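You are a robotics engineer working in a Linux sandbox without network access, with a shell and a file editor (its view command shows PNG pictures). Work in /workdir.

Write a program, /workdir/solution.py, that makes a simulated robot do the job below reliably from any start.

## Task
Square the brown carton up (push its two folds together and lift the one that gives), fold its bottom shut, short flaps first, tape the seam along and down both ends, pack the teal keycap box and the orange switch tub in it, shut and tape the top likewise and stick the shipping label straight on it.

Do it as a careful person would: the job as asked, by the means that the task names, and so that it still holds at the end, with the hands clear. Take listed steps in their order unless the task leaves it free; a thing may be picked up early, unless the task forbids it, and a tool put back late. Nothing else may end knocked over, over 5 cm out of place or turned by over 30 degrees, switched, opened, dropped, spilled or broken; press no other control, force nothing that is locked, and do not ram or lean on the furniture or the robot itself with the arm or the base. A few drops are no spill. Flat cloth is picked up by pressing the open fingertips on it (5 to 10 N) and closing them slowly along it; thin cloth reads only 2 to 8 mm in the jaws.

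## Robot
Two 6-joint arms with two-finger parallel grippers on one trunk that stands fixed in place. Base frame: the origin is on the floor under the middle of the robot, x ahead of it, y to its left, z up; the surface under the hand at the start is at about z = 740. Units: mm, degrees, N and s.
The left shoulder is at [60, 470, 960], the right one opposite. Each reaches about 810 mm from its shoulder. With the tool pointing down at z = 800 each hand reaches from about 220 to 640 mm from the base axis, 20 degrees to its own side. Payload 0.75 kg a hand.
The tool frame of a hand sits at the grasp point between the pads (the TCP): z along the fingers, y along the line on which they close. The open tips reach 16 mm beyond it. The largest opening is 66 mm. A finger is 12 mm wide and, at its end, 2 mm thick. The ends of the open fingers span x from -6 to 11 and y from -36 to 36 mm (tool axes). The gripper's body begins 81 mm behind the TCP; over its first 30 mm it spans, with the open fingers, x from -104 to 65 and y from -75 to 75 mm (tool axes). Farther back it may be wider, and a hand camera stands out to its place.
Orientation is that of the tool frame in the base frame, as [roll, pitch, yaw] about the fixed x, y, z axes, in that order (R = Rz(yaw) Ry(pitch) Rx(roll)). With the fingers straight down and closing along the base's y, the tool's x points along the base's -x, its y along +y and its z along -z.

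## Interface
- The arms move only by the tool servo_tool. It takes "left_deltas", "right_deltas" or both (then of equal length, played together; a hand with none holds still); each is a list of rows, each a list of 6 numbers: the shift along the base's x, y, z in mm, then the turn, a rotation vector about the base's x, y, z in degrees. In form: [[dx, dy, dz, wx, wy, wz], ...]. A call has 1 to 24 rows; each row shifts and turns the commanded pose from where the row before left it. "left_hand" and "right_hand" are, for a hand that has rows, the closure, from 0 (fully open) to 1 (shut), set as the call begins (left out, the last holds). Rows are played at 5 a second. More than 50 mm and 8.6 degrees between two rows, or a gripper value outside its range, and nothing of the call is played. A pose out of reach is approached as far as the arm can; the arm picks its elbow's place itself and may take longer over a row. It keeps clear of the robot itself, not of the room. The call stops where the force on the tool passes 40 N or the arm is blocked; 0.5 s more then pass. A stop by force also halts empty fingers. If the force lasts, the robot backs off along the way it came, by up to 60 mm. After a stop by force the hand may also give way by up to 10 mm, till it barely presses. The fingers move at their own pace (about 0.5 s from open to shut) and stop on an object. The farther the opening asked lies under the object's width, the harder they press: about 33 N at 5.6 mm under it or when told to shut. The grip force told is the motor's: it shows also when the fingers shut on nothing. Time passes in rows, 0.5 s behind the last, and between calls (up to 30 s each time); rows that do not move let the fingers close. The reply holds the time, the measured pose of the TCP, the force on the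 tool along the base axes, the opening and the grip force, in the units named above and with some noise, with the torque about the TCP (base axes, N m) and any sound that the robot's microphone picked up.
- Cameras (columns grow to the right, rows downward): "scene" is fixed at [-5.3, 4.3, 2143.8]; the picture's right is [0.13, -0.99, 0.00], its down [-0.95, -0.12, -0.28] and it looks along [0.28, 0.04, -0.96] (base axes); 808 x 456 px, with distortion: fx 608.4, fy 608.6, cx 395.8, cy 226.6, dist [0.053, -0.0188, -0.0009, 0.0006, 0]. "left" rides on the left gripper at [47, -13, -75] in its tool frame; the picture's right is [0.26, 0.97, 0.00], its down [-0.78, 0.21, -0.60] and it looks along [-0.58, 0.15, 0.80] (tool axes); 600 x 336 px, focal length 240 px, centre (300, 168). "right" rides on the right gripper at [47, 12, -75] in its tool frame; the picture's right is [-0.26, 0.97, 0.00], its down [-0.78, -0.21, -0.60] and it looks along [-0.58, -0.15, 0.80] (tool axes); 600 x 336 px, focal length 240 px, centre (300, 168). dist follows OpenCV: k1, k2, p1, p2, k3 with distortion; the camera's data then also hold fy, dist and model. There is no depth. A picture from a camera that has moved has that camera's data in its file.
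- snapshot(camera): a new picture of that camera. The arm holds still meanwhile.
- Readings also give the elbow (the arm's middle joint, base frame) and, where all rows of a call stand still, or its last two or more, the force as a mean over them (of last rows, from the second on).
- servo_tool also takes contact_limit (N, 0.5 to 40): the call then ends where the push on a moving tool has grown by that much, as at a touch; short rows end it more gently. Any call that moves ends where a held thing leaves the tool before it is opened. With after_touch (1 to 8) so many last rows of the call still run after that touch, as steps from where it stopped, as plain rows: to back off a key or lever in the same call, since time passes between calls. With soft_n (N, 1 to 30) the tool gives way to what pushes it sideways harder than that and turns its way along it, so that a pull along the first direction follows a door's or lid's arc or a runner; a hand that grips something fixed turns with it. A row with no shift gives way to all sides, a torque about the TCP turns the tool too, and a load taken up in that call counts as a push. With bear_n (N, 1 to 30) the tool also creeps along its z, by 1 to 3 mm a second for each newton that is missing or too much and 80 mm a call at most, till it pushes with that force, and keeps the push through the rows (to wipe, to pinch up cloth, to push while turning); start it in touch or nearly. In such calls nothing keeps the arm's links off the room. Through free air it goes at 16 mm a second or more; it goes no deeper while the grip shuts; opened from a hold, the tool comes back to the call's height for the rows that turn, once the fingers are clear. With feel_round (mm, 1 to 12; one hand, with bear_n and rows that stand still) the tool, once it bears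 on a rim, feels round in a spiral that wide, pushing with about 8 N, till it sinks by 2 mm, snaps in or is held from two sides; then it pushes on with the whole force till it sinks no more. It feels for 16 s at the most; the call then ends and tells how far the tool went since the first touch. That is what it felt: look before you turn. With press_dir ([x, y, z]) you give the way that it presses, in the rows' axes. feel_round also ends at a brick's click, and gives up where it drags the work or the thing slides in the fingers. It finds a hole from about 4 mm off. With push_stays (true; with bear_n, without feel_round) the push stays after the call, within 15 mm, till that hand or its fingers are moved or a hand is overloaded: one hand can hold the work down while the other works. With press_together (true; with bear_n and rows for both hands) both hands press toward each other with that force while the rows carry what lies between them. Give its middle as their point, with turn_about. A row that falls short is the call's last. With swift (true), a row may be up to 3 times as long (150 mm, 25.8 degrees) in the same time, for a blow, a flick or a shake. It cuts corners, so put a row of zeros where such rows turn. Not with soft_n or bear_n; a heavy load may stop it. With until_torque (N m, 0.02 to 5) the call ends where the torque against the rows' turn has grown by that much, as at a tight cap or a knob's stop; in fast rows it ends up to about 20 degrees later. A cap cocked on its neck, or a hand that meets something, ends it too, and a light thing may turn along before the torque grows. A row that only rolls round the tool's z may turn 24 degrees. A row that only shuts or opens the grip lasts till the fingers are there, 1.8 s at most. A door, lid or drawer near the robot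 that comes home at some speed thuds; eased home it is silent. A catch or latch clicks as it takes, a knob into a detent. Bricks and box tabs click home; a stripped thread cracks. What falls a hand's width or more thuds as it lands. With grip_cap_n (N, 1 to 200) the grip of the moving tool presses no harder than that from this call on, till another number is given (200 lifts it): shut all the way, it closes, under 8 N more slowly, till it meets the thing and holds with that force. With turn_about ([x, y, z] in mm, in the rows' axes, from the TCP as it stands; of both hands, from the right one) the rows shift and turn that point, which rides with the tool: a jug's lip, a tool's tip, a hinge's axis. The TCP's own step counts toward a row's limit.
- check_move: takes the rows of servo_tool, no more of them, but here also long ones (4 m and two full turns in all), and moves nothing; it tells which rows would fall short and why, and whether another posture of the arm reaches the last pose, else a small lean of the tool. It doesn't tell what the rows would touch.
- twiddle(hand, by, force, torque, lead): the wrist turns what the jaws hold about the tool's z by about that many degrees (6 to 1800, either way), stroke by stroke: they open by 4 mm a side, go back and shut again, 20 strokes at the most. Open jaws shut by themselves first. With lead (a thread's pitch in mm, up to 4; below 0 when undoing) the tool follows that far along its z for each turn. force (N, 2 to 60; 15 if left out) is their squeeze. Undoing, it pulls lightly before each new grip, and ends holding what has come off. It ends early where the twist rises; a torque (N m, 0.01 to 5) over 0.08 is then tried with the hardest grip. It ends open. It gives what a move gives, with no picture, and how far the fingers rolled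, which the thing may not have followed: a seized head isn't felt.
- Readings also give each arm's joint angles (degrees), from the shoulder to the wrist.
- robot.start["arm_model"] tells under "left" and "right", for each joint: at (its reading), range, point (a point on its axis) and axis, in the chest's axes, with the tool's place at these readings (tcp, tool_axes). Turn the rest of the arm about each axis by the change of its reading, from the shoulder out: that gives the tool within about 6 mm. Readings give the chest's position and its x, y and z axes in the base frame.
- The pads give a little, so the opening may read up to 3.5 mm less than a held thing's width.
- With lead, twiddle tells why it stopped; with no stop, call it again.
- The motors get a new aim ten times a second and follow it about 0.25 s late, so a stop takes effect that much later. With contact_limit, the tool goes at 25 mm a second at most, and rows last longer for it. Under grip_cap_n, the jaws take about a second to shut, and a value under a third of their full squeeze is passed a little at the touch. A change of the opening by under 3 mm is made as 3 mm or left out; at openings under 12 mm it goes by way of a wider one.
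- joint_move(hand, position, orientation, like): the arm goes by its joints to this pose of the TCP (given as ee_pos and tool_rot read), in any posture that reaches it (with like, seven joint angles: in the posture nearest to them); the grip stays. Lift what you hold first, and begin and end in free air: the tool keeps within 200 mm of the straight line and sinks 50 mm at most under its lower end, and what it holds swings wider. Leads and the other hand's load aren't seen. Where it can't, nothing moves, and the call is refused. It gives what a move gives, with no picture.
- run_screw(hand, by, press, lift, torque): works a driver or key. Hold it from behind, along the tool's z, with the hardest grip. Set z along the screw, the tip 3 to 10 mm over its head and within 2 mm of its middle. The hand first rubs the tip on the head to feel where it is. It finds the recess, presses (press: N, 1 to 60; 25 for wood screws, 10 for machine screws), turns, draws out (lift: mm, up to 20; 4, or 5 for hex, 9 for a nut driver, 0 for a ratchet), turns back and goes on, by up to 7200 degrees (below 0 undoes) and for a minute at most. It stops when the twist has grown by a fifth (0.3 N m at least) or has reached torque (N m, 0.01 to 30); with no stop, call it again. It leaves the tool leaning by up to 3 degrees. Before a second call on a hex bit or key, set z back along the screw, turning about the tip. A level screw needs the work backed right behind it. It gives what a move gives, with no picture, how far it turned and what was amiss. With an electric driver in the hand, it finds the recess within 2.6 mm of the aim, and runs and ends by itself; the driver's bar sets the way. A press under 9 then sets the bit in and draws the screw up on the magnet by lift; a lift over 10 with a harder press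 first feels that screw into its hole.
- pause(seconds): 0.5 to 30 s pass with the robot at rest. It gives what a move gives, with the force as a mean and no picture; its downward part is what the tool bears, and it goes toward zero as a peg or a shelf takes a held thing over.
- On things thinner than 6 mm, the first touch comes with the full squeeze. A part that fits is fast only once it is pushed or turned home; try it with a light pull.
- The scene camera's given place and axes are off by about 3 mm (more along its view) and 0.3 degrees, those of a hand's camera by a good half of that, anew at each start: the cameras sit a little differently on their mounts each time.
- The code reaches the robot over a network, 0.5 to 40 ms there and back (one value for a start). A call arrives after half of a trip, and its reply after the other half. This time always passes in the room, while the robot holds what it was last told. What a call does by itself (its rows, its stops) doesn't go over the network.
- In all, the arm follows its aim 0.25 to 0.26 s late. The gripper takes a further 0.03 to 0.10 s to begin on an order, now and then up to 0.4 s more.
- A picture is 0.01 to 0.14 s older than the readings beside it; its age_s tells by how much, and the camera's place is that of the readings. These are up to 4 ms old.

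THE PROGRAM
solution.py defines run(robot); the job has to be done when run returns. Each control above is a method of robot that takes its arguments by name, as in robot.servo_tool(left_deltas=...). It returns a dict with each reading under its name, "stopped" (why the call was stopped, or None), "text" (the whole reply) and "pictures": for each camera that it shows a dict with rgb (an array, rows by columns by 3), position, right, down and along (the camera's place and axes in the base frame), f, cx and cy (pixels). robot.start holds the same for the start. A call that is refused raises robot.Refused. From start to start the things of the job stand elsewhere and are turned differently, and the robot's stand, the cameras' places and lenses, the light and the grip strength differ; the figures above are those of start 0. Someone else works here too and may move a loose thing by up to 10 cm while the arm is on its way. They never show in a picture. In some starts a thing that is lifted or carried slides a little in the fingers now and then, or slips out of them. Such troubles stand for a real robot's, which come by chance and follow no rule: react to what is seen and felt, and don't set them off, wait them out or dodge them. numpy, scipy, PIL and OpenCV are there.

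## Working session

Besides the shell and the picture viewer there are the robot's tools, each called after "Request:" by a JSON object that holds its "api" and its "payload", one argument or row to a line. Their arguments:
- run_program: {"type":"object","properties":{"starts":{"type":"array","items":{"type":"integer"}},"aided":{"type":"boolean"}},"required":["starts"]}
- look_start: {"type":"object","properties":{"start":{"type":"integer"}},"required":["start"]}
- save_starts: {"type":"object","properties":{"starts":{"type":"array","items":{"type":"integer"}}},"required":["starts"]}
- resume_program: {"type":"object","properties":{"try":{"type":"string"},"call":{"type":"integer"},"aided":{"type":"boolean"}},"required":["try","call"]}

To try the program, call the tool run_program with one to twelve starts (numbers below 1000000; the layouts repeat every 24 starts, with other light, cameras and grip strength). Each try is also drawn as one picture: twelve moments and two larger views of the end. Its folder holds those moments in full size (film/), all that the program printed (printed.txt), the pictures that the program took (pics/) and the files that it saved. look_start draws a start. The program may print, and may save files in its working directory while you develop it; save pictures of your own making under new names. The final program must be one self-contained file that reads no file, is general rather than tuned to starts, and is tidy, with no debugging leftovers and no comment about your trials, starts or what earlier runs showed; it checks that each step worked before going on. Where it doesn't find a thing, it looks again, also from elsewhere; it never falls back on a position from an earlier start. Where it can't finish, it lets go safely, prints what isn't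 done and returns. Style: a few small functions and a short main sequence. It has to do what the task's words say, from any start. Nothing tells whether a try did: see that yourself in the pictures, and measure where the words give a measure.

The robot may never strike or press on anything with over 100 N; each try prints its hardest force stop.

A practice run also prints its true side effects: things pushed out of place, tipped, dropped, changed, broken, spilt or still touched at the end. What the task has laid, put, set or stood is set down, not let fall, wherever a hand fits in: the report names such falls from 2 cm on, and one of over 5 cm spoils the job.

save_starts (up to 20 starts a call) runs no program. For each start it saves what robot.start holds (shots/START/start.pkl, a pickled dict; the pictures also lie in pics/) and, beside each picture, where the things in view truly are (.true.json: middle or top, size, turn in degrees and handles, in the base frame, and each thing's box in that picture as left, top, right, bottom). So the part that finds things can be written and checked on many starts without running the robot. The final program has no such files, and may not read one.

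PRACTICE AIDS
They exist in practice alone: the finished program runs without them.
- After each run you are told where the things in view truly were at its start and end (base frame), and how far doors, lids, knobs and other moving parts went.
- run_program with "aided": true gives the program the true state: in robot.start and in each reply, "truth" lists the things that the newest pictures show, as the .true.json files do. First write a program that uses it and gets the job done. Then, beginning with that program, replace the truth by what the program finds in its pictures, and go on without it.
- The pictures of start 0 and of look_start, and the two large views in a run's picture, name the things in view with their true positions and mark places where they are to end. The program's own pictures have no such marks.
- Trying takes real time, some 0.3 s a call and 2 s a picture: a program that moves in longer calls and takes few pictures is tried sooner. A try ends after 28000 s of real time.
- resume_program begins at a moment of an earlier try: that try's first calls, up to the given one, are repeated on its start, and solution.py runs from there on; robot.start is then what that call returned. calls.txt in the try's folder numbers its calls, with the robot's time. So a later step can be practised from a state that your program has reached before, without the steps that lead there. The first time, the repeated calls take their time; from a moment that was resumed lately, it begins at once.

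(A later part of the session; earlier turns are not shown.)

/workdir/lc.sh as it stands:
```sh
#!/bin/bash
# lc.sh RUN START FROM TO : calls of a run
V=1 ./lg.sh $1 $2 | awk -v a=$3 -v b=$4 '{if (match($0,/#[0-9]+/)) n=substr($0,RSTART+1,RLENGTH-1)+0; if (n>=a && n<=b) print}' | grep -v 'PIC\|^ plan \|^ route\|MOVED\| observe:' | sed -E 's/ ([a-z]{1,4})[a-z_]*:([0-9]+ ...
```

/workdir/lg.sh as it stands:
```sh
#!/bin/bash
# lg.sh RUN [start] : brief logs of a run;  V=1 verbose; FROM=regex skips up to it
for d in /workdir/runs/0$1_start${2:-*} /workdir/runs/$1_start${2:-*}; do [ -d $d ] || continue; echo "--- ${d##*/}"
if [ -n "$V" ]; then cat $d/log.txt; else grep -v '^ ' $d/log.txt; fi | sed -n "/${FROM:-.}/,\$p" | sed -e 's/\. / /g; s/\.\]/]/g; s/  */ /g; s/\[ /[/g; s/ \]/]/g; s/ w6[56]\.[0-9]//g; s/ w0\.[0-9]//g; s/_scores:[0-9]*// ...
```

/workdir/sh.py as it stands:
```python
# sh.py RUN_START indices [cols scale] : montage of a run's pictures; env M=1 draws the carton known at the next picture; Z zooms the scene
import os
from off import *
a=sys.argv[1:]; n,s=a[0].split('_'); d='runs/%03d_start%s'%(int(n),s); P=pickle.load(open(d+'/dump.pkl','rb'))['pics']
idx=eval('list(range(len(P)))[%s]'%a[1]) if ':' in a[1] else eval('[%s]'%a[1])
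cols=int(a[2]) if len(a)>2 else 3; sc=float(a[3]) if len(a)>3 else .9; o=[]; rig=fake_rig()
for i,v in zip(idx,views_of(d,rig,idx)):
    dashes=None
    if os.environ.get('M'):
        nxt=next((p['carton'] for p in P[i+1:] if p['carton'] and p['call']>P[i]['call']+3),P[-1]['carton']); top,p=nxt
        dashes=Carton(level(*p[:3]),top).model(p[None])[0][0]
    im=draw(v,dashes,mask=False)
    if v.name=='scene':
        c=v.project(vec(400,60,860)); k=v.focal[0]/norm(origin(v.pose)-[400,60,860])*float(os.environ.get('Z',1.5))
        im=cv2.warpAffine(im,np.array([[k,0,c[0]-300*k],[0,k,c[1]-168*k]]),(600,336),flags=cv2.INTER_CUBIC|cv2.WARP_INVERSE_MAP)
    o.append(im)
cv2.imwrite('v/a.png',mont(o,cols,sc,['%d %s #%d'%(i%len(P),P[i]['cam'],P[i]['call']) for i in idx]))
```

```bash
cd /workdir; W=170 ./lc.sh 100 10 478 500; cat runs/100_start10/result.txt 2>/dev/null | head -20; ls runs/100_start10 | head -30
```

```text
 #478 pres1909 r[393 -34 938] e[-4 2 1] F[0 1 2] slip[0 -4 3] C333,88,-133 bbf=90 bw=90 fbf=90 rbf=90 rw=89
 #479 pres1910 r[391 -37 924] e[-6 0 -2] F[0 0 17] slip[0 -4 2] C333,88,-133 bbf=90 bw=90 fbf=90 rbf=90 rw=89
 #480 stag2404 slip[0 -4 2] C333,88,-133 bbf=90 bw=90 fbf=90 rbf=90 rw=89
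== pinned call 480 t 737 cpu 56 grip 34.0 MB 325
 #481 tape1970 l[502 128 1108] e[-2 0 -2] F[-6 2 0] w21.8 slip[0 -4 3] ['heard: rip'] C332,88,-133 bbf=90 bw=90 fbf=90 rbf=90 rw=89
 roller (100, 10, 22, 13, 0.0, ' rip') [105 3 7] 21 T[100 -3 10]21 w21.8
 #482 tape1970 l[556 186 1083] e[0 3 -5] F[-10 2 -5] w21.8 slip[0 -4 3] C332,88,-133 bbf=90 bw=90 fbf=90 rbf=90 rw=89
 roller (112, 12, 42, 3, 0.0, '') [121 4 6] 41 T[117 -3 10]41 w21.8
 #483 tape1970 l[596 228 1052] e[0 2 0] F[-12 1 -4] w21.8 slip[-1 -5 3] C332,88,-133 bbf=90 bw=90 fbf=90 rbf=90 rw=89
 roller (133, 4, 56, 0, 0.0, '') [140 2 4] 56 T[137 -3 8]55 w21.8
 #484 tape1970 l[597 229 1027] e[1 3 -1] F[0 0 0] w21.8 slip[0 -5 4] C332,88,-133 bbf=90 bw=90 fbf=90 rbf=90 rw=89
 roller (133, -19, 56, 0, 0.0, '') [141 2 -21] 56 T[137 -6 -16]55 w21.8
 #485 pres1938 l[590 218 1025] e[-3 -4 -4] F[15 0 -5] w21.8 slip[-1 -5 3] ['heard: rip'] C332,88,-133 bbf=90 bw=90 fbf=90 rbf=90 rw=89
 roller (128, -19, 56, 0, -4.0, ' rip') [127 2 -21] 57 T[125 -5 -18]55 w21.8
 #486 pres1938 l[588 218 1017] e[0 1 8] F[5 4 0] w21.8 slip[-1 -6 4] C332,88,-133 bbf=90 bw=90 fbf=90 rbf=90 rw=89
 roller (122, -38, 56, 0, -5.5, '') [125 -1 -28] 57 T[124 -6 -27]55 w21.8
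 #487 pres1938 l[588 218 1001] e[1 1 1] F[4 5 0] w21.8 slip[-2 -6 4] ['heard: rip'] C332,88,-133 bbf=90 bw=90 fbf=90 rbf=90 rw=89
 roller (120, -48, 56, 0, -5.5, ' rip') [124 0 -44] 57 T[124 -5 -44]55 w21.8
 #488 pres1938 l[564 194 1024] e[-1 1 -1] F[14 0 -4] w21.8 slip[-1 -5 4] C332,88,-133 bbf=90 bw=90 fbf=90 rbf=90 rw=89
 roller (120, -48, 44, 0, -4.0, '') [123 2 -48] 45 T[124 -4 -47]42 w21.8
 #489 pres1938 l[549 179 1039] e[2 5 1] F[12 1 -2] w21.8 slip[-1 -5 3] ['heard: snap'] C332,88,-133 bbf=90 bw=90 fbf=90 rbf=90 rw=89
 roller (118, -48, 36, 0, -4.0, ' snap') [125 2 -46] 36 T[129 -4 -46]34 w21.8
 #490 tape1977 l[568 199 1042] e[0 4 -1] F[-9 1 -5] w22.1 slip[1 -8 3] C332,88,-133 bbf=90 bw=90 fbf=90 rbf=90 rw=89
 roller (150, -44, 35, 0, 0.0, '') [156 3 -45] 35 T[155 -8 -46]34 w22.1
 #491 tape1978 l[514 139 1133] e[-1 1 -1] F[0 0 -8] w21.8 slip[1 -9 2] C332,88,-133 bbf=90 bw=90 fbf=90 rbf=90 rw=89
 roller (155, 30, 10, 0, 0.0, '') [159 2 29] 10 T[159 -8 26]8 w21.8
 #492 run1995 r[391 -37 984] e[0 0 0] F[0 0 -4] slip[1 -9 3] C332,87,-133 bbf=90 bw=90 fbf=90 rbf=90 rw=89
 #493 park675 r[275 -571 1006] e[-2 0 0] F[5 0 1] slip[1 -9 3] C332,87,-133 bbf=90 bw=90 fbf=90 rbf=90 rw=89
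 #494 put1851 l[415 304 1215] e[-1 1 -2] F[4 -2 1] w21.8 slip[1 -9 2] C332,87,-133 bbf=90 fbf=90
 #495 put1852 l[392 376 1167] e[-49 -163 403] F[0 -1 -1] w21.8 slip[0 -10 3] C332,87,-133 fbf=90
 #496 put1852 l[378 437 1095] e[-63 -101 332] F[0 0 0] w21.8 slip[1 -9 3] C332,87,-133 fbf=90
 #497 put1852 l[413 439 935] e[-28 -99 172] F[0 0 0] slip[-66 144 173] STOP stopped in row 12 (left hand): the held thing left the tool; the commanded pose is n
TROUBLE tape_seam a move fell short: stopped in row 12 (left hand): the held thing left the tool #497 [('tape_seam', 2032), ('put_gun_back', 1852)]
 #498 with1058 l[418 438 1015] e[5 -1 9] F[0 0 -4] slip[-66 140 250] C332,87,-133 bbf=90 fbf=90
 #499 with1057 r[272 -571 1005] e[-5 0 0] F[1 0 0] slip[-66 140 251] C332,87,-133 bbf=90 fbf=90
 #500 with1058 r[267 -568 1077] e[0 0 2] F[0 0 -3] slip[-66 140 251] C332,87,-133 bbf=90 fbf=90
calls.txt
dump.pkl
film
film.png
log.txt
pics
printed.txt
solution.py
state_104.80.pkl
state_216.40.pkl
state_470.00.pkl
state_505.40.pkl
state_611.70.pkl
state_685.90.pkl
state_737.10.pkl
```

```bash
cd /workdir; W=170 FROM='STAGE fold_flaps' ./lg.sh 100 14 | grep -v '^site\|^slide' | head -70
```

```text
--- 100_start14
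== fold_flaps call 290 t 441 cpu 36 grip 33.5 MB 309
carton #301 P51 q0.33 [376 37 43 1 89 51 82 48] 
find tape gun m0.54 q0.38 [461 560] 19 err [-2.4 1.1] 0.6
gun q0.47 [-2.9 4 -5.8 0.4 0.6 0.3] true [-1.3 -0.7 -2.7] roller err [2.1 -4.9 1.2]
== measured call 328 t 509 cpu 41 grip 33.5 MB 309
carton #338 P60 q0.29 [376 35 45 0 90 90 90 90] 
== pinned call 363 t 563 cpu 42 grip 33.5 MB 309
TROUBLE tape_seam a move fell short: stopped in row 1 (left hand): the held thing left the tool #378 [('tape_seam', 2032), ('put_gun_back', 1852)]
carton #398 P63 q0.24 [378 32 45 0 90 90 90 90] 
find tape gun m0.35 q0.06 [510 675] -134 err [277.3 -248.7] 82.4
find tape gun m0.69 q0.40 [581 308] 142 err [0.5 2.5] -1.1
find tape gun m0.72 q0.40 [580 309] 142 err [2.1 2.4] -0.7
gun q0.47 [-4.1 3.1 -4 0.4 -0.2 0.2] true [-0.7 -3.4 -0.8] roller err [0.7 -3.8 0.7]
== measured call 450 t 709 cpu 49 grip 33.5 MB 309
carton #460 P82 q0.25 [376 35 45 0 90 90 90 90] 
== pinned call 485 t 762 cpu 52 grip 33.5 MB 309
carton #512 P85 q0.20 [379 36 44 0 90 90 90 90] true [377 35 44 1 90 90 90 90]
tape [62 67 58 60 63 61 60 56 54 49 49 54 46 39] [0.3 0.3 0.7 0.2 0.2]
== tape_seam call 513 t 829 cpu 66 grip 33.5 MB 309
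carton #525 P88 q0.24 [390 35 12 0 90 90 90 90] 
carton #541 P91 q0.30 [397 35 11 -2 1 -2 -2 2] 
== turn_over call 542 t 898 cpu 79 grip 33.5 MB 309
carton #554 P94 q0.27 [373 46 25 -1 -1 -4 2 4] 
carton #570 P97 q0.28 [374 48 25 -2 0 -43 1 -40] 
find keycap box m0.60 q0.24 [376 -342] -177 err [1.6 0.1] 2.1
carton #586 P102 q0.26 [374 44 26 1 -1 -43 0 -39] true [374 48 26 -0 -0 -42 0 -39]
carton #599 P104 q0.29 [375 49 25 0 2 -41 0 -40] 
inside keycap box [np.int64(5440), np.int64(0)]
find switch tub m0.83 q0.30 [535 -339] -11 err [-0.6 0.2] 0.0
carton #615 P109 q0.27 [376 45 25 0 0 -44 -1 -39] 
carton #630 P111 q0.29 [375 49 25 -2 1 -41 0 -40] 
inside switch tub [np.int64(7200), np.int64(2000)]
== fill call 631 t 1012 cpu 95 grip 33.5 MB 309
carton #647 P114 q0.34 [375 49 25 0 60 -42 56 -40] 
carton #663 P117 q0.32 [372 49 23 -1 59 -11 55 -8] 
carton #698 P120 q0.37 [377 46 22 -1 92 52 86 45] 
== fold_flaps call 699 t 1116 cpu 104 grip 33.5 MB 309
carton #710 P123 q0.32 [376 37 43 -1 91 54 85 47] 
find tape gun m0.72 q0.39 [575 312] 141 err [2.2 2.1] -0.5
gun q0.48 [-3.4 2.6 -7.6 0.1 -3.6 0.1] true [3.2 -2 -4.5] roller err [1.5 -2.9 1.6]
== measured call 736 t 1184 cpu 111 grip 33.5 MB 309
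carton #743 P132 q0.23 [374 35 44 0 90 90 90 90] true [377 37 43 -1 90 90 90 90]
== pinned call 768 t 1236 cpu 113 grip 33.5 MB 309
TROUBLE tape_seam a move fell short: stopped in row 11 (left hand): the held thing left the tool #787 [('tape_seam', 2032), ('put_gun_back', 1852)]
carton #804 P135 q0.22 [377 35 44 0 90 90 90 90] true [377 36 43 -1 90 90 90 90]
find tape gun m0.64 q0.34 [487 309] 113 err [0.4 1.4] 0.0
find tape gun m0.69 q0.38 [486 309] 112 err [1.1 2.7] -0.2
gun q0.47 [-3.3 3.1 -6 0.1 -0 -0.1] true [-0.4 -2 -2.5] roller err [1.4 -2.7 2.2]
== measured call 834 t 1347 cpu 120 grip 33.5 MB 309
carton #844 P146 q0.20 [375 39 42 0 90 90 90 90] true [377 37 43 -1 90 90 90 90]
== pinned call 868 t 1414 cpu 135 grip 33.5 MB 311
carton #894 P149 q0.23 [377 36 43 0 90 90 90 90] true [378 38 43 -1 90 90 90 90]
tape [55 58 55 58 60 61 59 58 59 57 55 54 38 40] [0.3 0.4 0.7 0.2 0.2]
== tape_seam call 895 t 1466 cpu 137 grip 33.6 MB 311
carton #901 P152 q0.22 [378 37 43 0 90 90 90 90] true [378 38 43 -1 90 90 90 90]
find label m0.00 q0.05 [317 -3] 177 err [-256.5 32.8] 169.6
carton #912 P155 q0.22 [357 48 25 0 90 90 90 90] true [356 49 25 -1 90 90 90 90]
find label m0.76 q0.47 [575 0] 7 err [-0.7 -0.2] -0.5
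carton #932 P160 q0.24 [357 49 26 0 90 90 90 90] 
label in hand [2.5 -5 9.8 -4.9 1.7] 0.37
carton #957 P164 q0.20 [357 48 25 0 90 90 90 90] true [356 49 25 -1 90 90 90 90]
find label m0.85 q0.47 [337 69] -156 err [-0.8 -1] 179.7
label [-8 28 -77] -1.4
== stick_label call 979 t 1591 cpu 158 grip 33.6 MB 311
== park call 982 t 1595 cpu 158 grip 33.6 MB 311
```

```bash
cd /workdir; W=200 ./lc.sh 100 14 372 380;  W=200 ./lc.sh 100 14 780 789; grep -l "left the tool" runs/0[89]*/log.txt runs/100*/log.txt
```

```text
 #372 pres1938 l[536 175 1032] e[2 2 -5] F[13 0 -5] w22.7 slip[-2 -4 -1] ['heard: snap'] C318,91,-136 bbf=90 bw=90 fbf=90 lbf=90 rbf=90 rw=89
 roller (128, -48, 36, 0, -4.0, ' snap') [131 1 -52] 36 T[123 -2 -49]38 w22.7
 #373 tape1977 l[547 188 1039] e[0 1 -3] F[-1 1 -8] w22.0 slip[0 -5 -1] C318,91,-136 bbf=90 bw=90 fbf=90 lbf=90 rbf=90 rw=89
 roller (150, -44, 35, 0, 0.0, '') [150 2 -46] 35 T[150 -8 -48]34 w22.0
 #374 tape1978 l[492 131 1128] e[0 -1 -4] F[1 0 -9] w21.9 slip[0 -5 -2] C318,91,-136 bbf=90 bw=90 fbf=90 lbf=90 rbf=90 rw=89
 roller (155, 30, 10, 0, 0.0, '') [154 1 26] 10 T[151 -7 24]10 w21.9
 #375 run1995 r[366 -30 982] e[-1 2 -2] F[0 -1 -3] slip[0 -5 -2] C317,89,-136 bbf=90 bw=90 fbf=90 lbf=90 rbf=90 rw=89
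 #376 park675 r[276 -570 1003] e[-1 1 -2] F[5 0 1] slip[1 -5 -1] C317,89,-136 bbf=90 bw=90 fbf=90 lbf=90 rbf=90 rw=89
 #377 put1851 l[414 302 1218] e[-2 -1 1] F[2 -1 -1] w23.2 slip[1 -113 -5] C317,89,-136 bbf=90 fbf=90 lbf=90
 #378 put1852 l[413 304 1219] e[-18 -227 455] F[-2 0 -2] STOP stopped in row 1 (left hand): the held thing left the tool; the commanded pose is now the measured one C319,87,-136 bbf=90 fbf=9
TROUBLE tape_seam a move fell short: stopped in row 1 (left hand): the held thing left the tool #378 [('tape_seam', 2032), ('put_gun_back', 1852)]
 #379 with1058 l[410 303 1301] e[-3 -1 12] F[-4 1 -7] C319,87,-136 
 #380 with1057 r[275 -570 1003] e[-2 1 -2] F[0 0 0] C319,87,-136 
 #780 pres1938 l[539 171 962] e[2 2 -3] F[13 0 -5] w22.3 slip[0 -6 -3] ['heard: snap'] C318,91,43 btf=90 bw=91 ftf=90 ltf=90 lw=88 rtf=90
 roller (126, -48, 36, 0, -4.0, ' snap') [129 -0 -50] 36 T[126 4 -49]37 w22.3
 #781 tape1977 l[557 188 973] e[4 5 3] F[-7 1 -4] w22.2 slip[1 -6 -3] C318,91,43 btf=90 bw=91 ftf=90 ltf=90 lw=88 rtf=90
 roller (150, -44, 35, 0, 0.0, '') [158 -2 -41] 35 T[164 1 -45]32 w22.2
 #782 tape1978 l[499 132 1059] e[2 1 -1] F[1 0 -8] w21.8 slip[4 -11 -4] C318,91,43 btf=90 bw=91 ftf=90 ltf=90 lw=88 rtf=90
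 roller (155, 30, 10, 0, 0.0, '') [159 -0 29] 10 T[157 -5 21]10 w21.8
 #783 run1995 r[370 -33 905] e[0 1 -4] F[0 0 -4] slip[4 -11 -3] C318,90,43 btf=90 bw=91 ftf=90 ltf=90 lw=88 rtf=90
 #784 park675 r[277 -571 1004] e[0 0 -1] F[4 -1 1] slip[4 -11 -4] C318,90,43 btf=90 bw=91 ftf=90 ltf=90 lw=88 rtf=90
 #785 put1851 l[418 306 1211] e[2 2 -6] F[5 -3 0] w21.8 slip[4 -11 -2] C318,90,43 rtf=90
 #786 put1852 l[394 406 1117] e[-221 104 353] F[-5 0 -8] w21.8 slip[3 -12 -4] C318,90,43 ftf=90 rtf=90
 #787 put1852 l[423 407 976] e[-192 105 212] F[0 0 -1] slip[-62 162 213] STOP stopped in row 11 (left hand): the held thing left the tool; the commanded pose is now the measured one C318,90,
TROUBLE tape_seam a move fell short: stopped in row 11 (left hand): the held thing left the tool #787 [('tape_seam', 2032), ('put_gun_back', 1852)]
 #788 with1058 l[426 407 1057] e[3 0 11] F[0 1 -4] slip[-63 162 293] C318,90,43 ftf=90 rtf=90
 #789 with1057 r[276 -571 1003] e[-1 0 -3] F[1 0 0] slip[-63 162 294] C318,90,43 ftf=90 rtf=90
runs/081_start6/log.txt
runs/095_start4/log.txt
runs/100_start10/log.txt
runs/100_start14/log.txt
runs/100_start17/log.txt
```

```bash
cd /workdir; sed -n 1,175p s2/f_job.py
```

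```text
# ---------------------------------------------------------------- helpers of the steps

def hand(point, along, closing, tip=TIP):
    return tip_at(vec(*point), aim(along, closing), tip)


def pushing(frame, T, *force):
    """A goal from a pose and a force that are both given in a frame."""
    return frame @ T, frame[:3, :3] @ vec(*force)


def together(goals):
    """Paths for some arms, from a list of their joint goals."""
    return {arm: [goal[arm] for goal in goals] for arm in goals[0]}


def poses_of(goals):
    return {arm: goal[0] for arm, goal in goals.items()}


def withdraw(rig):
    """Let go of whatever the hands pinch or press, and draw them back. What they carry is lifted."""
    for arm in rig.arms:
        back = UP if len(arm.held) else -arm.pose[:3, 2]
        ways = back, unit(UP + back), UP, unit(shoulder(arm.side) + 400 * UP - origin(arm.pose))
        away = [T for T in (shifted(arm.pose, way * 70) for way in ways) if arm.room(arm.joints(T)) > 2]
        with contextlib.suppress(Failed):
            if arm.opening > 1.5 and not len(arm.held):
                rig.grip({arm: min(arm.opening + 20, OPEN)})
            rig.move({arm: (away + [arm.target])[0]}, step=12)


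def persist(rig, step, *arguments, tries=4, look=True):
    """Do a step; where it goes wrong, draw back, look at the carton and do it anew."""
    for attempt in range(1, tries + 1):
        try:
            put_gun_back(rig)
            if look and attempt > 1 and rig.carton and FLAT not in rig.places:
                observe(rig, skew=12)
            return step(rig, *arguments)
        except Failed as trouble:
            trouble_note(step, trouble)  # DEV
            withdraw(rig)
            if attempt == tries:
                raise
            print(f"{trouble}: trying again")


def reaching(rig, arm, choices, **details):
    """A need for site_scores: an arm has to reach one of some lists of poses, which are given in the site's frame."""
    return lambda sites: margins(rig, arm, sites[:, None, None] @ choices, **details)


def site_scores(sites, needs, cost):
    """For some frames, how well the worst need is met there. A need gives the margins of its choices at each frame."""
    score = 10 - cost
    for need in needs:
        hopeful = np.flatnonzero(score > -50)
        for some in np.split(hopeful, range(40, len(hopeful), 40)):
            score[some] = np.minimum(score[some], need(sites[some]).max(1) - cost[some])
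    site_note(sites, score, needs)  # DEV
    return score


def better_site(rig, scores_at, here, *ranges, tolerance=5):
    """The best of all sites in some ranges of x, y and yaw; None if the present place is about as good."""
    sites = np.r_[[here], level(*combinations(*ranges))]
    scores = scores_at(rig, sites)
    return sites[scores.argmax()] if scores[0] < scores.max() - tolerance else None


def remoteness(sites, x, y, yaw, per_degree):
    return norm(vec(origin(sites)[:, 0] - x, origin(sites)[:, 1] - y, per_degree * wrap(yaw_of(sites) - yaw))) / 25


def footprint_gaps(rig, frames, half_length, half_width, but=(), height=15):
    """How far a rectangle keeps from everything but the table's top, at each of some frames."""
    outline = dashed(rectangle(-half_length, half_length, -half_width, half_width, height))[::2, 0]
    return distances(apply(frames, outline), surroundings(rig, but)[1:]).min(-1)


# ---------------------------------------------------------------- carrying the keycap box and the tub

HOVER = 125
WIDTHS = {KEYCAPS: 48, TUB: 51}
GRASPS = {KEYCAPS: [tip_at(vec(x, 0, 15), rot_z(turn) @ rot_y(180 + tilt))
                    for x in range(-45, 46, 15) for turn in (0, 180) for tilt in (-32, -20, -10, 0, 10, 20, 32)],
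          TUB: [pose((0, 0, 50), rot_z(turn) @ rot_y(180 + tilt)) for turn in range(0, 360, 30) for tilt in (-20, -10, 0, 10)]}
SHAPES = {KEYCAPS: [(x, 0, 16, 26) for x in (-45, -15, 15, 45)], TUB: [(0, 0, 20, 30), (0, 0, 42, 30)]}


def in_tool(grasp, spheres):
    return np.c_[apply(inverse(grasp), np.array(spheres)[:, :3]), np.array(spheres)[:, 3]]


def approach(rig, arm, name, plan):
    """Hover over a thing until it shows where the plan has it. plan makes a list of poses that begins with the grasp."""
    for _ in range(4):
        expected = rig.places[name]
        poses = plan(expected)
        found = locate(rig, name, views_from(rig, {arm: raised(poses[0], HOVER)}))
        period = {KEYCAPS: 180, TUB: 1e-3}.get(name, 360)
        turn = wrap(yaw_of(found) - yaw_of(expected), period)
        rig.places[name] = found = pose(origin(found), rot_z(yaw_of(expected) + turn))
        if norm(origin(found) - origin(expected)) < 15 and abs(turn) < 10 and norm(origin(arm.pose) - origin(poses[0])) < 140:
            return [found @ inverse(expected) @ poses[0], *poses[1:]]
    raise Failed(f"the {name} does not stay in one place")


def check_grip(arm, name, width):
    if abs(arm.opening - width) > 6:
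        arm.hold()
        raise Failed(f"the {name} is not in the fingers")


def hover_over_carton(rig, T):
    """Bring the right hand's load to a pose over the carton and see whether that is still there. Returns how it was moved."""
    start = rig.carton.frame
    for _ in range(3):
        moved = rig.carton.frame @ inverse(start)
        travel(rig, {rig.right: moved @ T})
        found = rig.carton.sought(views_of_carton(rig))
        if not found or norm(difference(rig.carton.frame, found.frame)) < 8:
            return moved
        rig.carton = found
    raise Failed("the carton does not stay in one place")


def set_down(rig, arm, name, put, entry, spare):
    rig.settle(arm)
    rig.follow({arm: [raised(put, 45), raised(put, 22)]}, step=15)
    rig.settle(arm)
    check_grip(arm, name, WIDTHS[name])
    rig.move({arm: put}, step=6)
    arm.hold()
    rig.grip({arm: min(WIDTHS[name] + spare, OPEN)})
    rig.follow({arm: [raised(put, 45), shifted(put, entry)]}, step=15)


def picking_margins(rig, arm, name, place):
    picks = np.stack([raised(place @ np.array(GRASPS[name]), up) for up in (0, 30, HOVER)], 1)
    return margins(rig, arm, picks, [rig.carton.blocks() if rig.carton else []], OPEN, [name])


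def carry(rig, arm, name, goals, entry=60 * UP, spare=15):
    """Pick a thing up and set it down at the best of some poses, to which it comes from a given offset."""
    around, grasps = rig.carton.blocks() if rig.carton else [], np.array(GRASPS[name])
    puts = np.array(goals) @ grasps[:, None]
    scores = margins(rig, arm, np.stack([puts, raised(puts, 45), shifted(puts, entry)], 2), [around] * 3, WIDTHS[name] + spare, [name])

    def plan(place):
        best = pick_best(arm, np.minimum(picking_margins(rig, arm, name, place), scores.max(1)) - norm(origin(grasps)[:, :2]) / 8)
        return place @ grasps[best], puts[best, scores[best].argmax()]

    pick, put = approach(rig, arm, name, plan)
    grasp = inverse(rig.places[name]) @ pick
    rig.move({arm: raised(pick, 45)})
    rig.settle(arm)
    rig.move({arm: pick}, step=10)
    rig.grip({arm: 0})
    check_grip(arm, name, WIDTHS[name])
    arm.hold(in_tool(grasp, SHAPES[name]))
    place = rig.places.pop(name)
    try:
        rig.move({arm: raised(pick, 50)}, step=15)
        if rig.carton:
            put = hover_over_carton(rig, shifted(put, entry)) @ put
        else:
            travel(rig, {arm: shifted(put, entry)})
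        set_down(rig, arm, name, put, entry, spare)
        place = put @ inverse(grasp)
    except Failed:
        if len(arm.held):
```

```bash
cd /workdir; W=200 ./lc.sh 100 10 520 533; sed -n 1822,1831p runs/100_start10/solution.py; python3 sh.py 100_10 94:97 2 1.0
```

```text
 #520 take1826 C332,87,-133 lw=89
find tape gun m0.68 q0.39 [368 630] -179 err [3.1 4.2] -0.9
 #523 take1826 l[410 625 887] e[4 -22 -2] F[-8 -16 4] C332,87,-133 
 #524 take1826 C332,87,-133 
find tape gun m0.74 q0.39 [368 633] -179 err [2.5 1.4] -0.8
 #527 take1827 l[417 626 813] e[11 -24 5] F[0 -16 10] w49.6 C332,87,-133 
 #528 take1828 l[417 625 810] e[11 -25 2] F[-5 -25 12] w49.6 C332,87,-133 
 #529 take1828 l[418 626 809] e[12 -24 1] F[-6 -26 14] w49.6 C332,87,-133 
 #530 take1828 l[418 626 808] e[11 -24 -1] F[-9 -27 14] w49.6 C332,87,-133 
 #531 take1829 l[420 626 798] e[14 -23 35] F[0 0 0] w49.6 STOP stopped in row 3 (left hand): the force on the tool passed its limit at 40 N (the readings are from after the stop); the C332,87,-13
TROUBLE tape_seam a move fell short: stopped in row 3 (left hand): the force on the tool passed its limit at 40 N #531 [('tape_seam', 2028), ('take_gun', 1829)]
 #532 with1057 l[418 625 798] e[-2 -1 0] F[-3 -1 0] C332,87,-133 
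 #533 with1058 l[421 626 862] e[2 0 -7] F[0 -5 -8] C332,87,-133 
        twists = np.arange(-14, 15, 2)
        choices = place @ pose(origin(FIRST_GRASP), rot_z(twists) @ FIRST_GRASP[:3, :3])
        return [choices[(np.abs(twists) + 99 * (arm.room(arm.joints(choices)) < 6)).argmin()]]

    grasp, = approach(rig, arm, GUN, plan)
    rig.move({arm: raised(grasp, 45)}, grips={arm: 50})
    rig.settle(arm)
    rig.move({arm: grasp}, step=10)
    rig.grip({arm: 0})
    check_grip(arm, GUN, 22)
```

View /workdir/v/a.png

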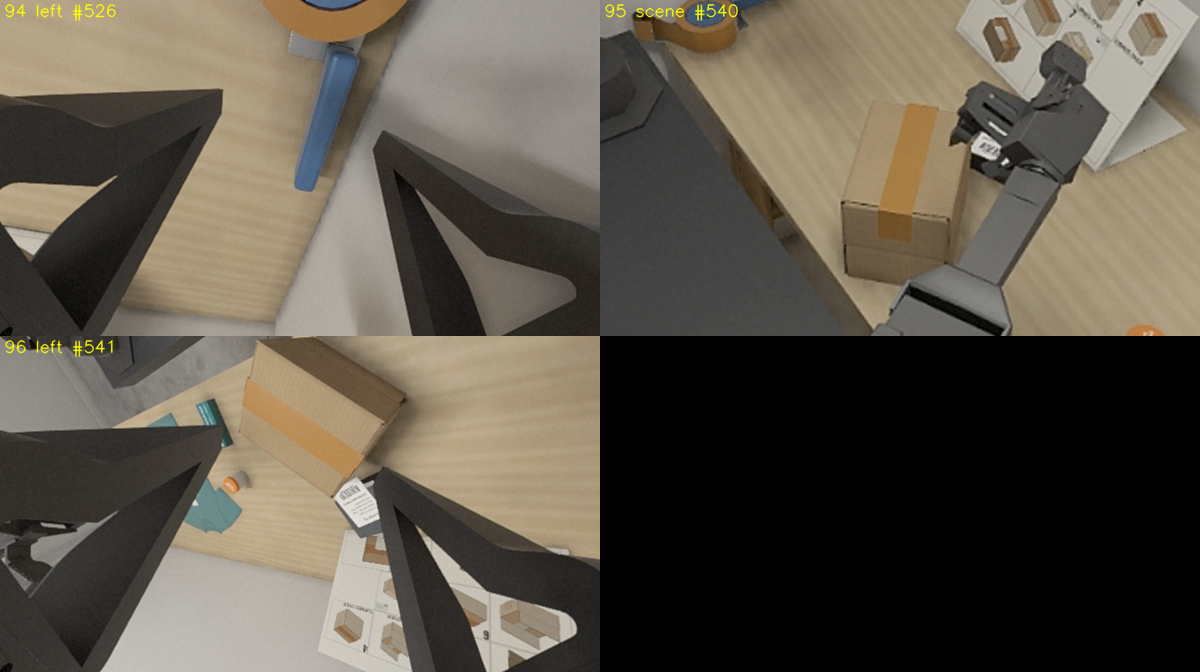

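```bash
cd /workdir; sed -n 175,400p s2/f_job.py
```

```text
        if len(arm.held):
            withdraw(rig)
            travel(rig, {arm: raised(pick, 60)})
            set_down(rig, arm, name, pick, 60 * UP, spare)
        raise
    finally:
        rig.places[name] = place


def free_spots(rig, name, xs, ys, wish, arms):
    """Poses for a thing near a wished place, on the bare table or on the flat carton, within reach of some arms."""
    spots = level(*combinations(xs, ys, range(0, 180, 30)))
    half = vec(*THINGS[name].boxes[0][1][:2])
    things = [block(T, (-75, -65, -9), (100, 65, 9)) for T in rig.places.values()]
    clutter = rig.clutter[(distances(rig.clutter, things) > 0) & (rig.clutter[:, 1] < ys[-1] + 120)][::3]
    bare = (np.abs(apply(inverse(spots), clutter)[..., :2]) - half).max(-1).min(-1)
    on_flat = (np.abs(apply(inverse(rig.places.get(FLAT, np.eye(4))), origin(spots))[:, :2]) < (175, 115) - half[0]).all(1)
    gap = np.where(on_flat, np.minimum(footprint_gaps(rig, spots, *half, [name, FLAT]), 55), footprint_gaps(rig, spots, *half, [name]))
    stretch = sum(np.maximum(norm((origin(spots) - shoulder(arm.side))[:, :2]) - 570, 0) for arm in arms)
    best = (np.minimum(np.minimum(bare, 25), gap - 45) - norm(origin(spots)[:, :2] - wish) / 8 - stretch).argmax()
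    return [spots[best] @ pose((0, 0, 9 * on_flat[best]), rot_z(turn)) for turn in range(0, 360, 180 if name == KEYCAPS else 45)]


def set_aside(rig, name):
    """Move a thing to the right of where the carton is handled, by way of the left hand if need be."""
    left, right = (picking_margins(rig, arm, name, rig.places[name]).max() for arm in rig.arms)
    if right < min(3, left - 6):
        spots = free_spots(rig, name, np.arange(rig.edge + 40, 520, 20), range(-140, 100, 20), (380, -20), rig.arms)
        carry(rig, rig.left, name, spots)
        park(rig, rig.left)
    wish = (rig.edge + 130, -330) if name == KEYCAPS else (rig.edge + 260, -330)
    carry(rig, rig.right, name, free_spots(rig, name, np.arange(rig.edge + 40, 620, 20), range(-440, -230, 20), wish, [rig.right]))


# ---------------------------------------------------------------- squaring the carton up

PAD = vec(2.5, -33, 16)  # the end of one finger of the open hand
FRONT_WALL = pose((-75, 0, 0))  # the middle of the wall that stays on the table, in the flat carton's frame
CLAMP_SPINS = vec(0, 180, -30, 30, 150, 210)


def fold_poses(gap, heights=(3, 6), angle=0):
    """The left hand as a stop at one fold and a right finger at the other, which is lifted by an angle."""
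    late, tilt, radius = max(0, angle - 30) / 60, 25 + angle / 4, gap + np.interp(angle, (9, 16, 45, 90), (149, 147, 145, 146))
    return (hand((-107 - gap, 0, heights[0]), (sin(tilt), 0, -cos(tilt)), (-1, 0, 0)),
            hand((105 + radius * cos(angle), 0, radius * sin(angle) + heights[1] * (1 - late)),
                 (-sin(20 - 13 * late), .55 * late, -cos(20 - 13 * late)), (-1, 0, 0), PAD))


def wedge_pose(angle):
    """The left hand as it bends a short bottom flap into the lying carton."""
    way = 5 + angle / 2.8
    return hand((-105 + 52 * sin(angle) - 7 * cos(angle), -45 - 52 * cos(angle) - 7 * sin(angle), 45),
                (cos(way) * sin(60), sin(way) * sin(60), -cos(60)), (-1, 0, 0))


def clamp_pose(side, gap, spin, lying=False):
    """An open hand against a short wall, in a frame in the middle of the carton, which leans to the right as it lies."""
    tilt = 10 * (lying and side > 0)
    return hand((-side * (105 + gap), 0, 0), (side * cos(tilt), 0, -sin(tilt)), rot_x(spin) @ UP)


def standing_way(wall, skew=10):
    """Frames of the carton's middle from lying to standing."""
    lying = wall @ pose((90 * sin(skew), -10, 92))
    standing = shifted(lying, (10, 0, 39)) @ pose(axes=rot_x(-90))
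    return [lying, *(raised(lying, 120) @ pose(axes=rot_x(-15 * k)) for k in range(7)), raised(standing, 15), raised(standing, -2)]


def clamp_choices(side, way):
    stations = (1, 45), (0, 45), (0, 0), (3, 0), (5, 0), (-1, 0), (-1, 40), (-3, 50)
    return np.array([[way[i] @ clamp_pose(side, gap, spin, i == 0) for i, gap in stations] for spin in CLAMP_SPINS])


def squaring_scores(rig, sites):
    def need(arm, choices, opening):
        return reaching(rig, arm, np.array(choices), opening=opening, but=[FLAT])

    needs = [need(rig.left, [FRONT_WALL @ [fold_poses(16, (12, 0))[0], wedge_pose(0), wedge_pose(115)]], 0),
             need(rig.right, [FRONT_WALL @ [fold_poses(16, (0, 12))[1], fold_poses(0, angle=90)[1]]], OPEN)]
    needs += [need(arm, clamp_choices(arm.side, standing_way(FRONT_WALL)), OPEN) for arm in rig.arms]
    cramped = np.maximum(12 - np.minimum(footprint_gaps(rig, sites, 181, 120, [FLAT]), origin(sites)[:, 0] - rig.edge - 90), 0)
    return site_scores(sites, needs, cramped + remoteness(sites, 380, 110, -100, 7))


PRESS_POINTS = vec(*combinations((-160, -80, 15, 90, 160), (-95, 0, 95)), 9)  # on the flat carton


def press_pose(arm, points):
    """The shut hand on level things, leaning a little so that it reaches both near and far."""
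    x, y, _ = np.moveaxis(points - shoulder(arm.side), -1, 0)
    lean = np.interp(np.hypot(x, y), (250, 600), (8, -12))
    return tip_at(points, rot_z(bearing(x, y)) @ rot_y(lean) @ rot_z(-bearing(x, y)) @ rot_y(180))


def press_pairs(rig, frames, spare=0):
    """For poses of the flat carton: with which pairs of points under the left and right hands it can be turned."""
    points = np.float32(apply(frames, PRESS_POINTS))
    left, right = ((np.abs(norm((points - shoulder(arm.side))[..., :2]) - 440) < 195 - spare) & (points[..., 0] > rig.edge + 8 + spare)
                   for arm in rig.arms)
    return (left[..., :, None] & right[..., None, :] & (points[..., :, None, 1] - points[..., None, :, 1] > 120 + spare)
            & (norm(PRESS_POINTS[:, None] - PRESS_POINTS) > 230))


def sliding_way(rig, start, goal):
    """Poses through which the flat carton can slide to a goal without touching anything."""
    start, goal = (np.r_[origin(T)[:2], yaw_of(T)] for T in (start, goal))
    start[2] = goal[2] + wrap(start[2] - goal[2])
    states = vec(*np.meshgrid(goal[0] + 15 * np.arange(-6, 20), goal[1] + 15 * np.arange(-14, 26),
                              np.linspace(goal[2], start[2], int(abs(start[2] - goal[2]) / 9) + 2), indexing="ij"))
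    frames, moves = level(*np.moveaxis(states, -1, 0)), list(itertools.product((-1, 0, 1), repeat=3))
    clear = np.minimum(footprint_gaps(rig, frames, 181, 120, [FLAT]), states[..., 0] - rig.edge - 50)
    pairs = np.packbits(press_pairs(rig, frames, 12).reshape(*clear.shape, -1), -1)
    tolls = [(1 + np.maximum(20 - clear, 0) ** 2 / 30) * (norm(move) or 1e6)
             + 500 * abs(move[2]) * ~(pairs & np.roll(pairs, np.negative(move), (0, 1, 2))).any(-1) for move in moves]
    rest = np.full(clear.shape, 1e9)
    rest[6, 14, 0] = 0
    for _ in range(70):
        around = np.lib.stride_tricks.sliding_window_view(np.pad(rest, 1, constant_values=1e9), clear.shape)
        ahead = around.reshape(-1, *clear.shape) + tolls
        rest = np.minimum(rest, ahead.min(0))
    cells = [np.unravel_index(norm((states - start) * (1, 1, 100)).argmin(), clear.shape)]
    while rest[cells[-1]] and len(cells) < 70:
        cells.append(tuple(np.add(cells[-1], moves[ahead[(slice(None), *cells[-1])].argmin()])))
    log('slide clearance', min(clear[cell] for cell in cells).round(), len(cells), round(rest[cells[0]]), *[np.int32(states[cell]) for cell in cells[::5]])  # DEV
    return level(*np.array([start] + [states[cell] for cell in cells[1:] or cells]).T)


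def drag(rig, paths):
    """Press on something with the shut fingertips and lead them along their paths."""
    travel(rig, {arm: raised(path[0], 70) for arm, path in paths.items()}, 0)
    rig.move({arm: raised(path[0], 14) for arm, path in paths.items()}, step=12)
    rig.move({arm: (path[0], -8 * UP) for arm, path in paths.items()}, step=7)
    rig.follow({arm: [(b, 3 * unit(origin(b) - origin(a) + 1e-6) - 8 * UP) for a, b in zip(path, path[1:])]
                for arm, path in paths.items()}, step=14, batch=12)
    rig.follow({arm: [(path[-1], -8 * UP), raised(path[-1], 15), raised(path[-1], 70)] for arm, path in paths.items()}, step=15)


def slide_flat(rig, way):
    """Slide the flat carton along the first stretch of a way: with two fingertips, or straight with one."""
    lengths = np.cumprod(press_pairs(rig, way), 0).sum(0)
    apart = norm(PRESS_POINTS[:, None] - PRESS_POINTS)
    pair = np.unravel_index((lengths * (apart + 200)).argmax(), lengths.shape)
    straight = np.sum(np.abs(yaw_of(way) - yaw_of(way[0])) < 0.01)
    if max(lengths[pair], straight) < 2:
        raise Failed("the flat carton cannot be turned where it lies")
    if lengths[pair] >= straight:
        points = {arm: apply(way[:lengths[pair]], PRESS_POINTS[i]) for arm, i in zip(rig.arms, pair)}
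    else:
        points = {rig.left: apply(way[:straight], (15, 0, 9))}
    drag(rig, {arm: press_pose(arm, along) for arm, along in points.items()})
    rig.places[FLAT] = way[len(points[rig.left]) - 1]


def place_flat(rig):
    """Bring the flat carton to where both hands can square it up."""
    for _ in range(8):
        park(rig, rig.right)
        place = locate(rig, FLAT, views_from(rig, {rig.left: vantage(rig, rig.left, origin(rig.places[FLAT]), 400, (10, 25))}))
        site = better_site(rig, squaring_scores, place, np.arange(rig.edge + 105, 470, 15), range(40, 260, 15), (-92, -100, -108, -116))
        if site is None:
            return place
        slide_flat(rig, sliding_way(rig, place, site))
    raise Failed("the flat carton does not slide to a free place")


def push_folds(rig):
    """Push the two folds together and lift the one that gives until the walls stand. Returns the lower wall's frame."""
    wall = place_flat(rig) @ FRONT_WALL

    def both(gap, heights, push=0, angle=0, down=0):
        return {arm: pushing(wall, T, arm.side * push, 0, -down) for arm, T in zip(rig.arms, fold_poses(gap, heights, angle))}

    def tips():
        return np.array([apply(rig.left.pose, TIP), apply(rig.right.pose, PAD)])

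    def span():
        return norm(np.subtract(*tips()))

    travel(rig, poses_of(both(16, (70, 70))), {rig.left: 0, rig.right: OPEN})
    rig.move(both(16, (10, 10)))
    rig.move(both(16, (-6, -6), down=3), step=5)
    wanted = tips()[:, 2] + (3.5, 6)
    heights = wanted - TABLE
    for _ in range(8):
        rig.move(both(14, heights + 10))
        for goals in (both(6, heights), both(0, heights, 3), both(0, heights, 21)):
            rig.move(goals, step=4)
            miss = wanted - tips()[:, 2]
            log('fold miss', miss, 'span', round(span(), 1))  # DEV
            if span() < 345:
                rig.move(both(14, heights + 2), step=8)
                raise Failed("the fingers slid over the folds")
            if np.abs(miss).max() > 2.2:
                heights = heights + miss
                break
        else:
            before = span()
            rig.move(both(0, heights, 21, 9), step=5, batch=1)
            rig.follow(together([both(0, heights, 17, 16), both(0, heights, 10, 28)]), step=10, batch=1)
            log('gain', round(before - span(), 1))  # DEV
            if 5 < before - span() < 25:
                rig.follow(together([both(0, heights, push, angle) for push, angle in ((5, 45), (3, 60), (2, 75), (2, 90))]), step=8)
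                return wall
            rig.move(both(0, heights, 5), step=10)
        rig.move(both(14, heights + 2), step=6)
    raise Failed("no fold of the flat carton gives")


def wedge_open(rig, wall):
    """While the right finger holds the walls up, bend a short flap in so that they stay so."""
    left, right = rig.arms
    rig.move({right: pushing(wall, fold_poses(-6, (0, 0), 90)[1], -2, 0, -24)}, step=6)
    rig.move({left: wall @ shifted(fold_poses(0, angle=90)[0], (-35, 0, 67))})
    rig.move({left: wall @ shifted(wedge_pose(0), (-30, 0, 40))}, by_joints=True)
    rig.move({left: wall @ shifted(wedge_pose(0), (-12, 0, 0))})
    rig.follow({left: [pushing(wall, wedge_pose(angle), *vec(cos(angle), sin(angle), 0) * min(3, angle / 10))
                       for angle in range(0, 116, 23)]}, step=10, batch=3)
    rig.follow({left: [wall @ T for T in (*map(wedge_pose, (85, 55, 20)), shifted(wedge_pose(0), (-30, 0, 40)))]}, step=15)
    rig.move({right: shifted(right.pose, wall[:3, :3] @ (10, 0, 20))}, step=8)
    rig.move({right: shifted(right.pose, wall[:3, :3] @ (40, 0, 50))})


def square_up(rig):
    rig.carton = None
    wall = push_folds(rig)
```

```bash
cd /workdir; W=170 ./lg.sh 100 13 | head -60; W=170 FROM='STAGE fill' ./lg.sh 100 17 | tail -32
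```

```text
--- 100_start13
furniture 194.0 640.0 678.0
find flat carton m0.90 q0.25 [375 167] -116 err [-0.2 0.6] 0.3
find keycap box m0.63 q0.28 [333 -136] -82 err [-0.5 -3] 0.2
find switch tub m0.74 q0.36 [556 168] -29 err [-2.9 2.1] 0.0
find tape gun m0.79 q0.36 [426 515] 9 err [0.3 1] -0.4
find label m0.77 q0.54 [425 -119] 13 err [-1.8 -0.8] -1.1 gauge [-1.8 1.4 -0.3] res [1.6 0.7 2 1.8 1]
== survey call 69 t 106 cpu 19 grip 0.2 MB 306
find keycap box m0.66 q0.29 [335 -138] -83 err [1.5 1.3] -0.3
find switch tub m0.78 q0.33 [556 169] -22 err [-0.6 0.4] 0.0
find switch tub m0.73 q0.32 [352 17] 2 err [-2.1 0.7] 0.0
== clear_table call 134 t 183 cpu 20 grip 26.5 MB 306
find flat carton m0.92 q0.29 [372 168] -116 err [-0.3 -1.5] 0.3
site squaring [314 100] -100 [12, 18, 11, 10] score -17 here -1008
slide clearance -12.0 8 87 [374 175 -116] [314 130 -100]
find flat carton m0.90 q0.27 [316 116] -99 err [-1.5 -1.6] 0.1
site squaring [314 100] -100 [12, 18, 11, 10] score -17 here -1029
slide clearance -14.0 2 55 [314 115 -99]
find flat carton m0.90 q0.27 [315 110] -99 err [-1.4 -1.8] -0.3
site squaring [314 100] -100 [12, 18, 11, 10] score -17 here -1026
slide clearance -12.0 2 50 [314 115 -99]
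find flat carton m0.91 q0.27 [314 108] -99 err [-1.4 -2.5] -0.3
site squaring [314 100] -100 [12, 18, 11, 10] score -17 here -1024
slide clearance -12.0 2 50 [314 115 -99]
find flat carton m0.90 q0.27 [314 104] -99 err [1.5 -2] -0.3
site squaring [314.3 104.4] -100 [11, 8, 11, 10] score -16 here -16
fold miss [2 2.4] span 374.6
fold miss [-0.6 0.4] span 374.4
fold miss [-0.3 0.4] span 361.0
fold miss [-0.1 0.4] span 360.4
gain 0.5
fold miss [-0.7 1.1] span 377.1
fold miss [-1.4 0.5] span 361.5
fold miss [-1.2 0.8] span 360.4
gain 0.6
fold miss [-0.8 0.4] span 375.1
fold miss [-0.7 0.4] span 361.4
fold miss [-0.5 0.2] span 360.5
gain 0.8
fold miss [-1.1 0.3] span 374.7
fold miss [-1.8 1.5] span 361.4
fold miss [-1.4 1.6] span 360.1
gain 0.2
fold miss [-1.5 1.5] span 374.6
fold miss [-1.5 0.8] span 361.8
fold miss [-0.7 1] span 360.5
gain 37.1
fold miss [-1.1 -1.7] span 375.7
fold miss [-1.8 -2.1] span 356.6
fold miss [-2.9 -7.9] span 316.6
TROUBLE square_up the fingers slid over the folds #281 [('square_up', 1426), ('push_folds', 1393)]
find flat carton m0.86 q0.24 [284 85] -95 err [0.1 2.1] 1.5
site squaring [314 100] -100 [12, 18, 11, 10] score -17 here -1044
slide clearance -29.0 3 147 [284 85 -95]
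TROUBLE square_up a move fell short: stopped in row 3 (right hand): the force on the tool passed its limit at 40 #294 [('slide_flat', 1351), ('drag', 1334)]
find flat carton m0.86 q0.24 [284 87] -95 err [-0.9 1.6] 1.4
site squaring [314 100] -100 [12, 18, 11, 10] score -17 here -1043
slide clearance -29.0 3 149 [284 85 -95]
find flat carton m0.89 q0.26 [304 98] -98 err [-1.7 1.7] 1.5
site squaring [314 100] -100 [12, 18, 11, 10] score -17 here -33
find label m0.00 q0.20 [386 62] 135 err [-191.3 99.3] 100.3
site labelling [397.6 34.8] 46 [1] score 1 here 1
find label m0.88 q0.47 [599 92] 35 err [-0.3 1.2] -0.1
plan take_label:2163 r 1
carton #822 P144 q0.24 [398 34 48 0 90 90 90 90] 
label in hand [5.9 -1.4 -9.5 3 -13.4] 0.15
TROUBLE stick_label the label does not show in the fingers #826 [('lay_label', 2209), ('measure_label', 2192)]
carton #835 P148 q0.20 [397 35 46 0 90 90 90 90] true [397 34 46 -1 90 90 90 90]
carton #841 P151 q0.20 [397 35 46 0 90 90 90 90] true [397 34 46 -1 90 90 90 90]
find label m0.00 q0.03 [380 62] -167 err [-196.4 102.5] 157.4
site labelling [396.9 35.1] 46 [1] score 1 here 1
find label m0.90 q0.47 [599 92] 35 err [-0.1 1.3] 0.2
plan take_label:2163 r 0
TROUBLE stick_label a move fell short: stopped in row 8 (right hand): the force on the tool passed its limit at 40 #851 [('stick_label', 2242), ('take_label', 2168)]
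carton #862 P156 q0.20 [397 35 47 0 90 90 90 90] true [397 34 46 -1 90 90 90 90]
carton #868 P159 q0.20 [397 35 46 0 90 90 90 90] true [397 34 46 -1 90 90 90 90]
find label m0.00 q0.16 [388 117] 41 err [-162.6 147.9] 4.8
site labelling [396.7 35.3] 46 [0] score 0 here 0
find label m0.87 q0.47 [607 98] 37 err [0.8 1.1] 0.3
plan take_label:2163 r 0
plan lay_label:2207 r 0
carton #891 P164 q0.28 [398 35 47 0 90 90 90 90] 
label in hand [-1 -3.1 -12.7 4.4 -11.8] 0.14
TROUBLE stick_label the label does not show in the fingers #895 [('lay_label', 2209), ('measure_label', 2192)]
carton #904 P168 q0.20 [397 35 46 0 90 90 90 90] true [397 34 46 -1 90 90 90 90]
carton #910 P171 q0.20 [398 35 46 0 90 90 90 90] true [397 34 46 -1 90 90 90 90]
find label m0.00 q0.07 [318 75] 178 err [-243.6 156.8] 141.8
site labelling [398 35] 48 [3] score 3 here 2
find label m0.89 q0.48 [606 99] 37 err [0.6 1.4] 0.1
plan take_label:2163 r 2
TROUBLE stick_label a move fell short: stopped in row 4 (right hand): the held thing left the tool #925 [('stick_label', 2242), ('take_label', 2173)]
TROUBLE run a move fell short: stopped in row 4 (right hand): the held thing left the tool #928 [('stick_label', 2242), ('take_label', 2173)]
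```

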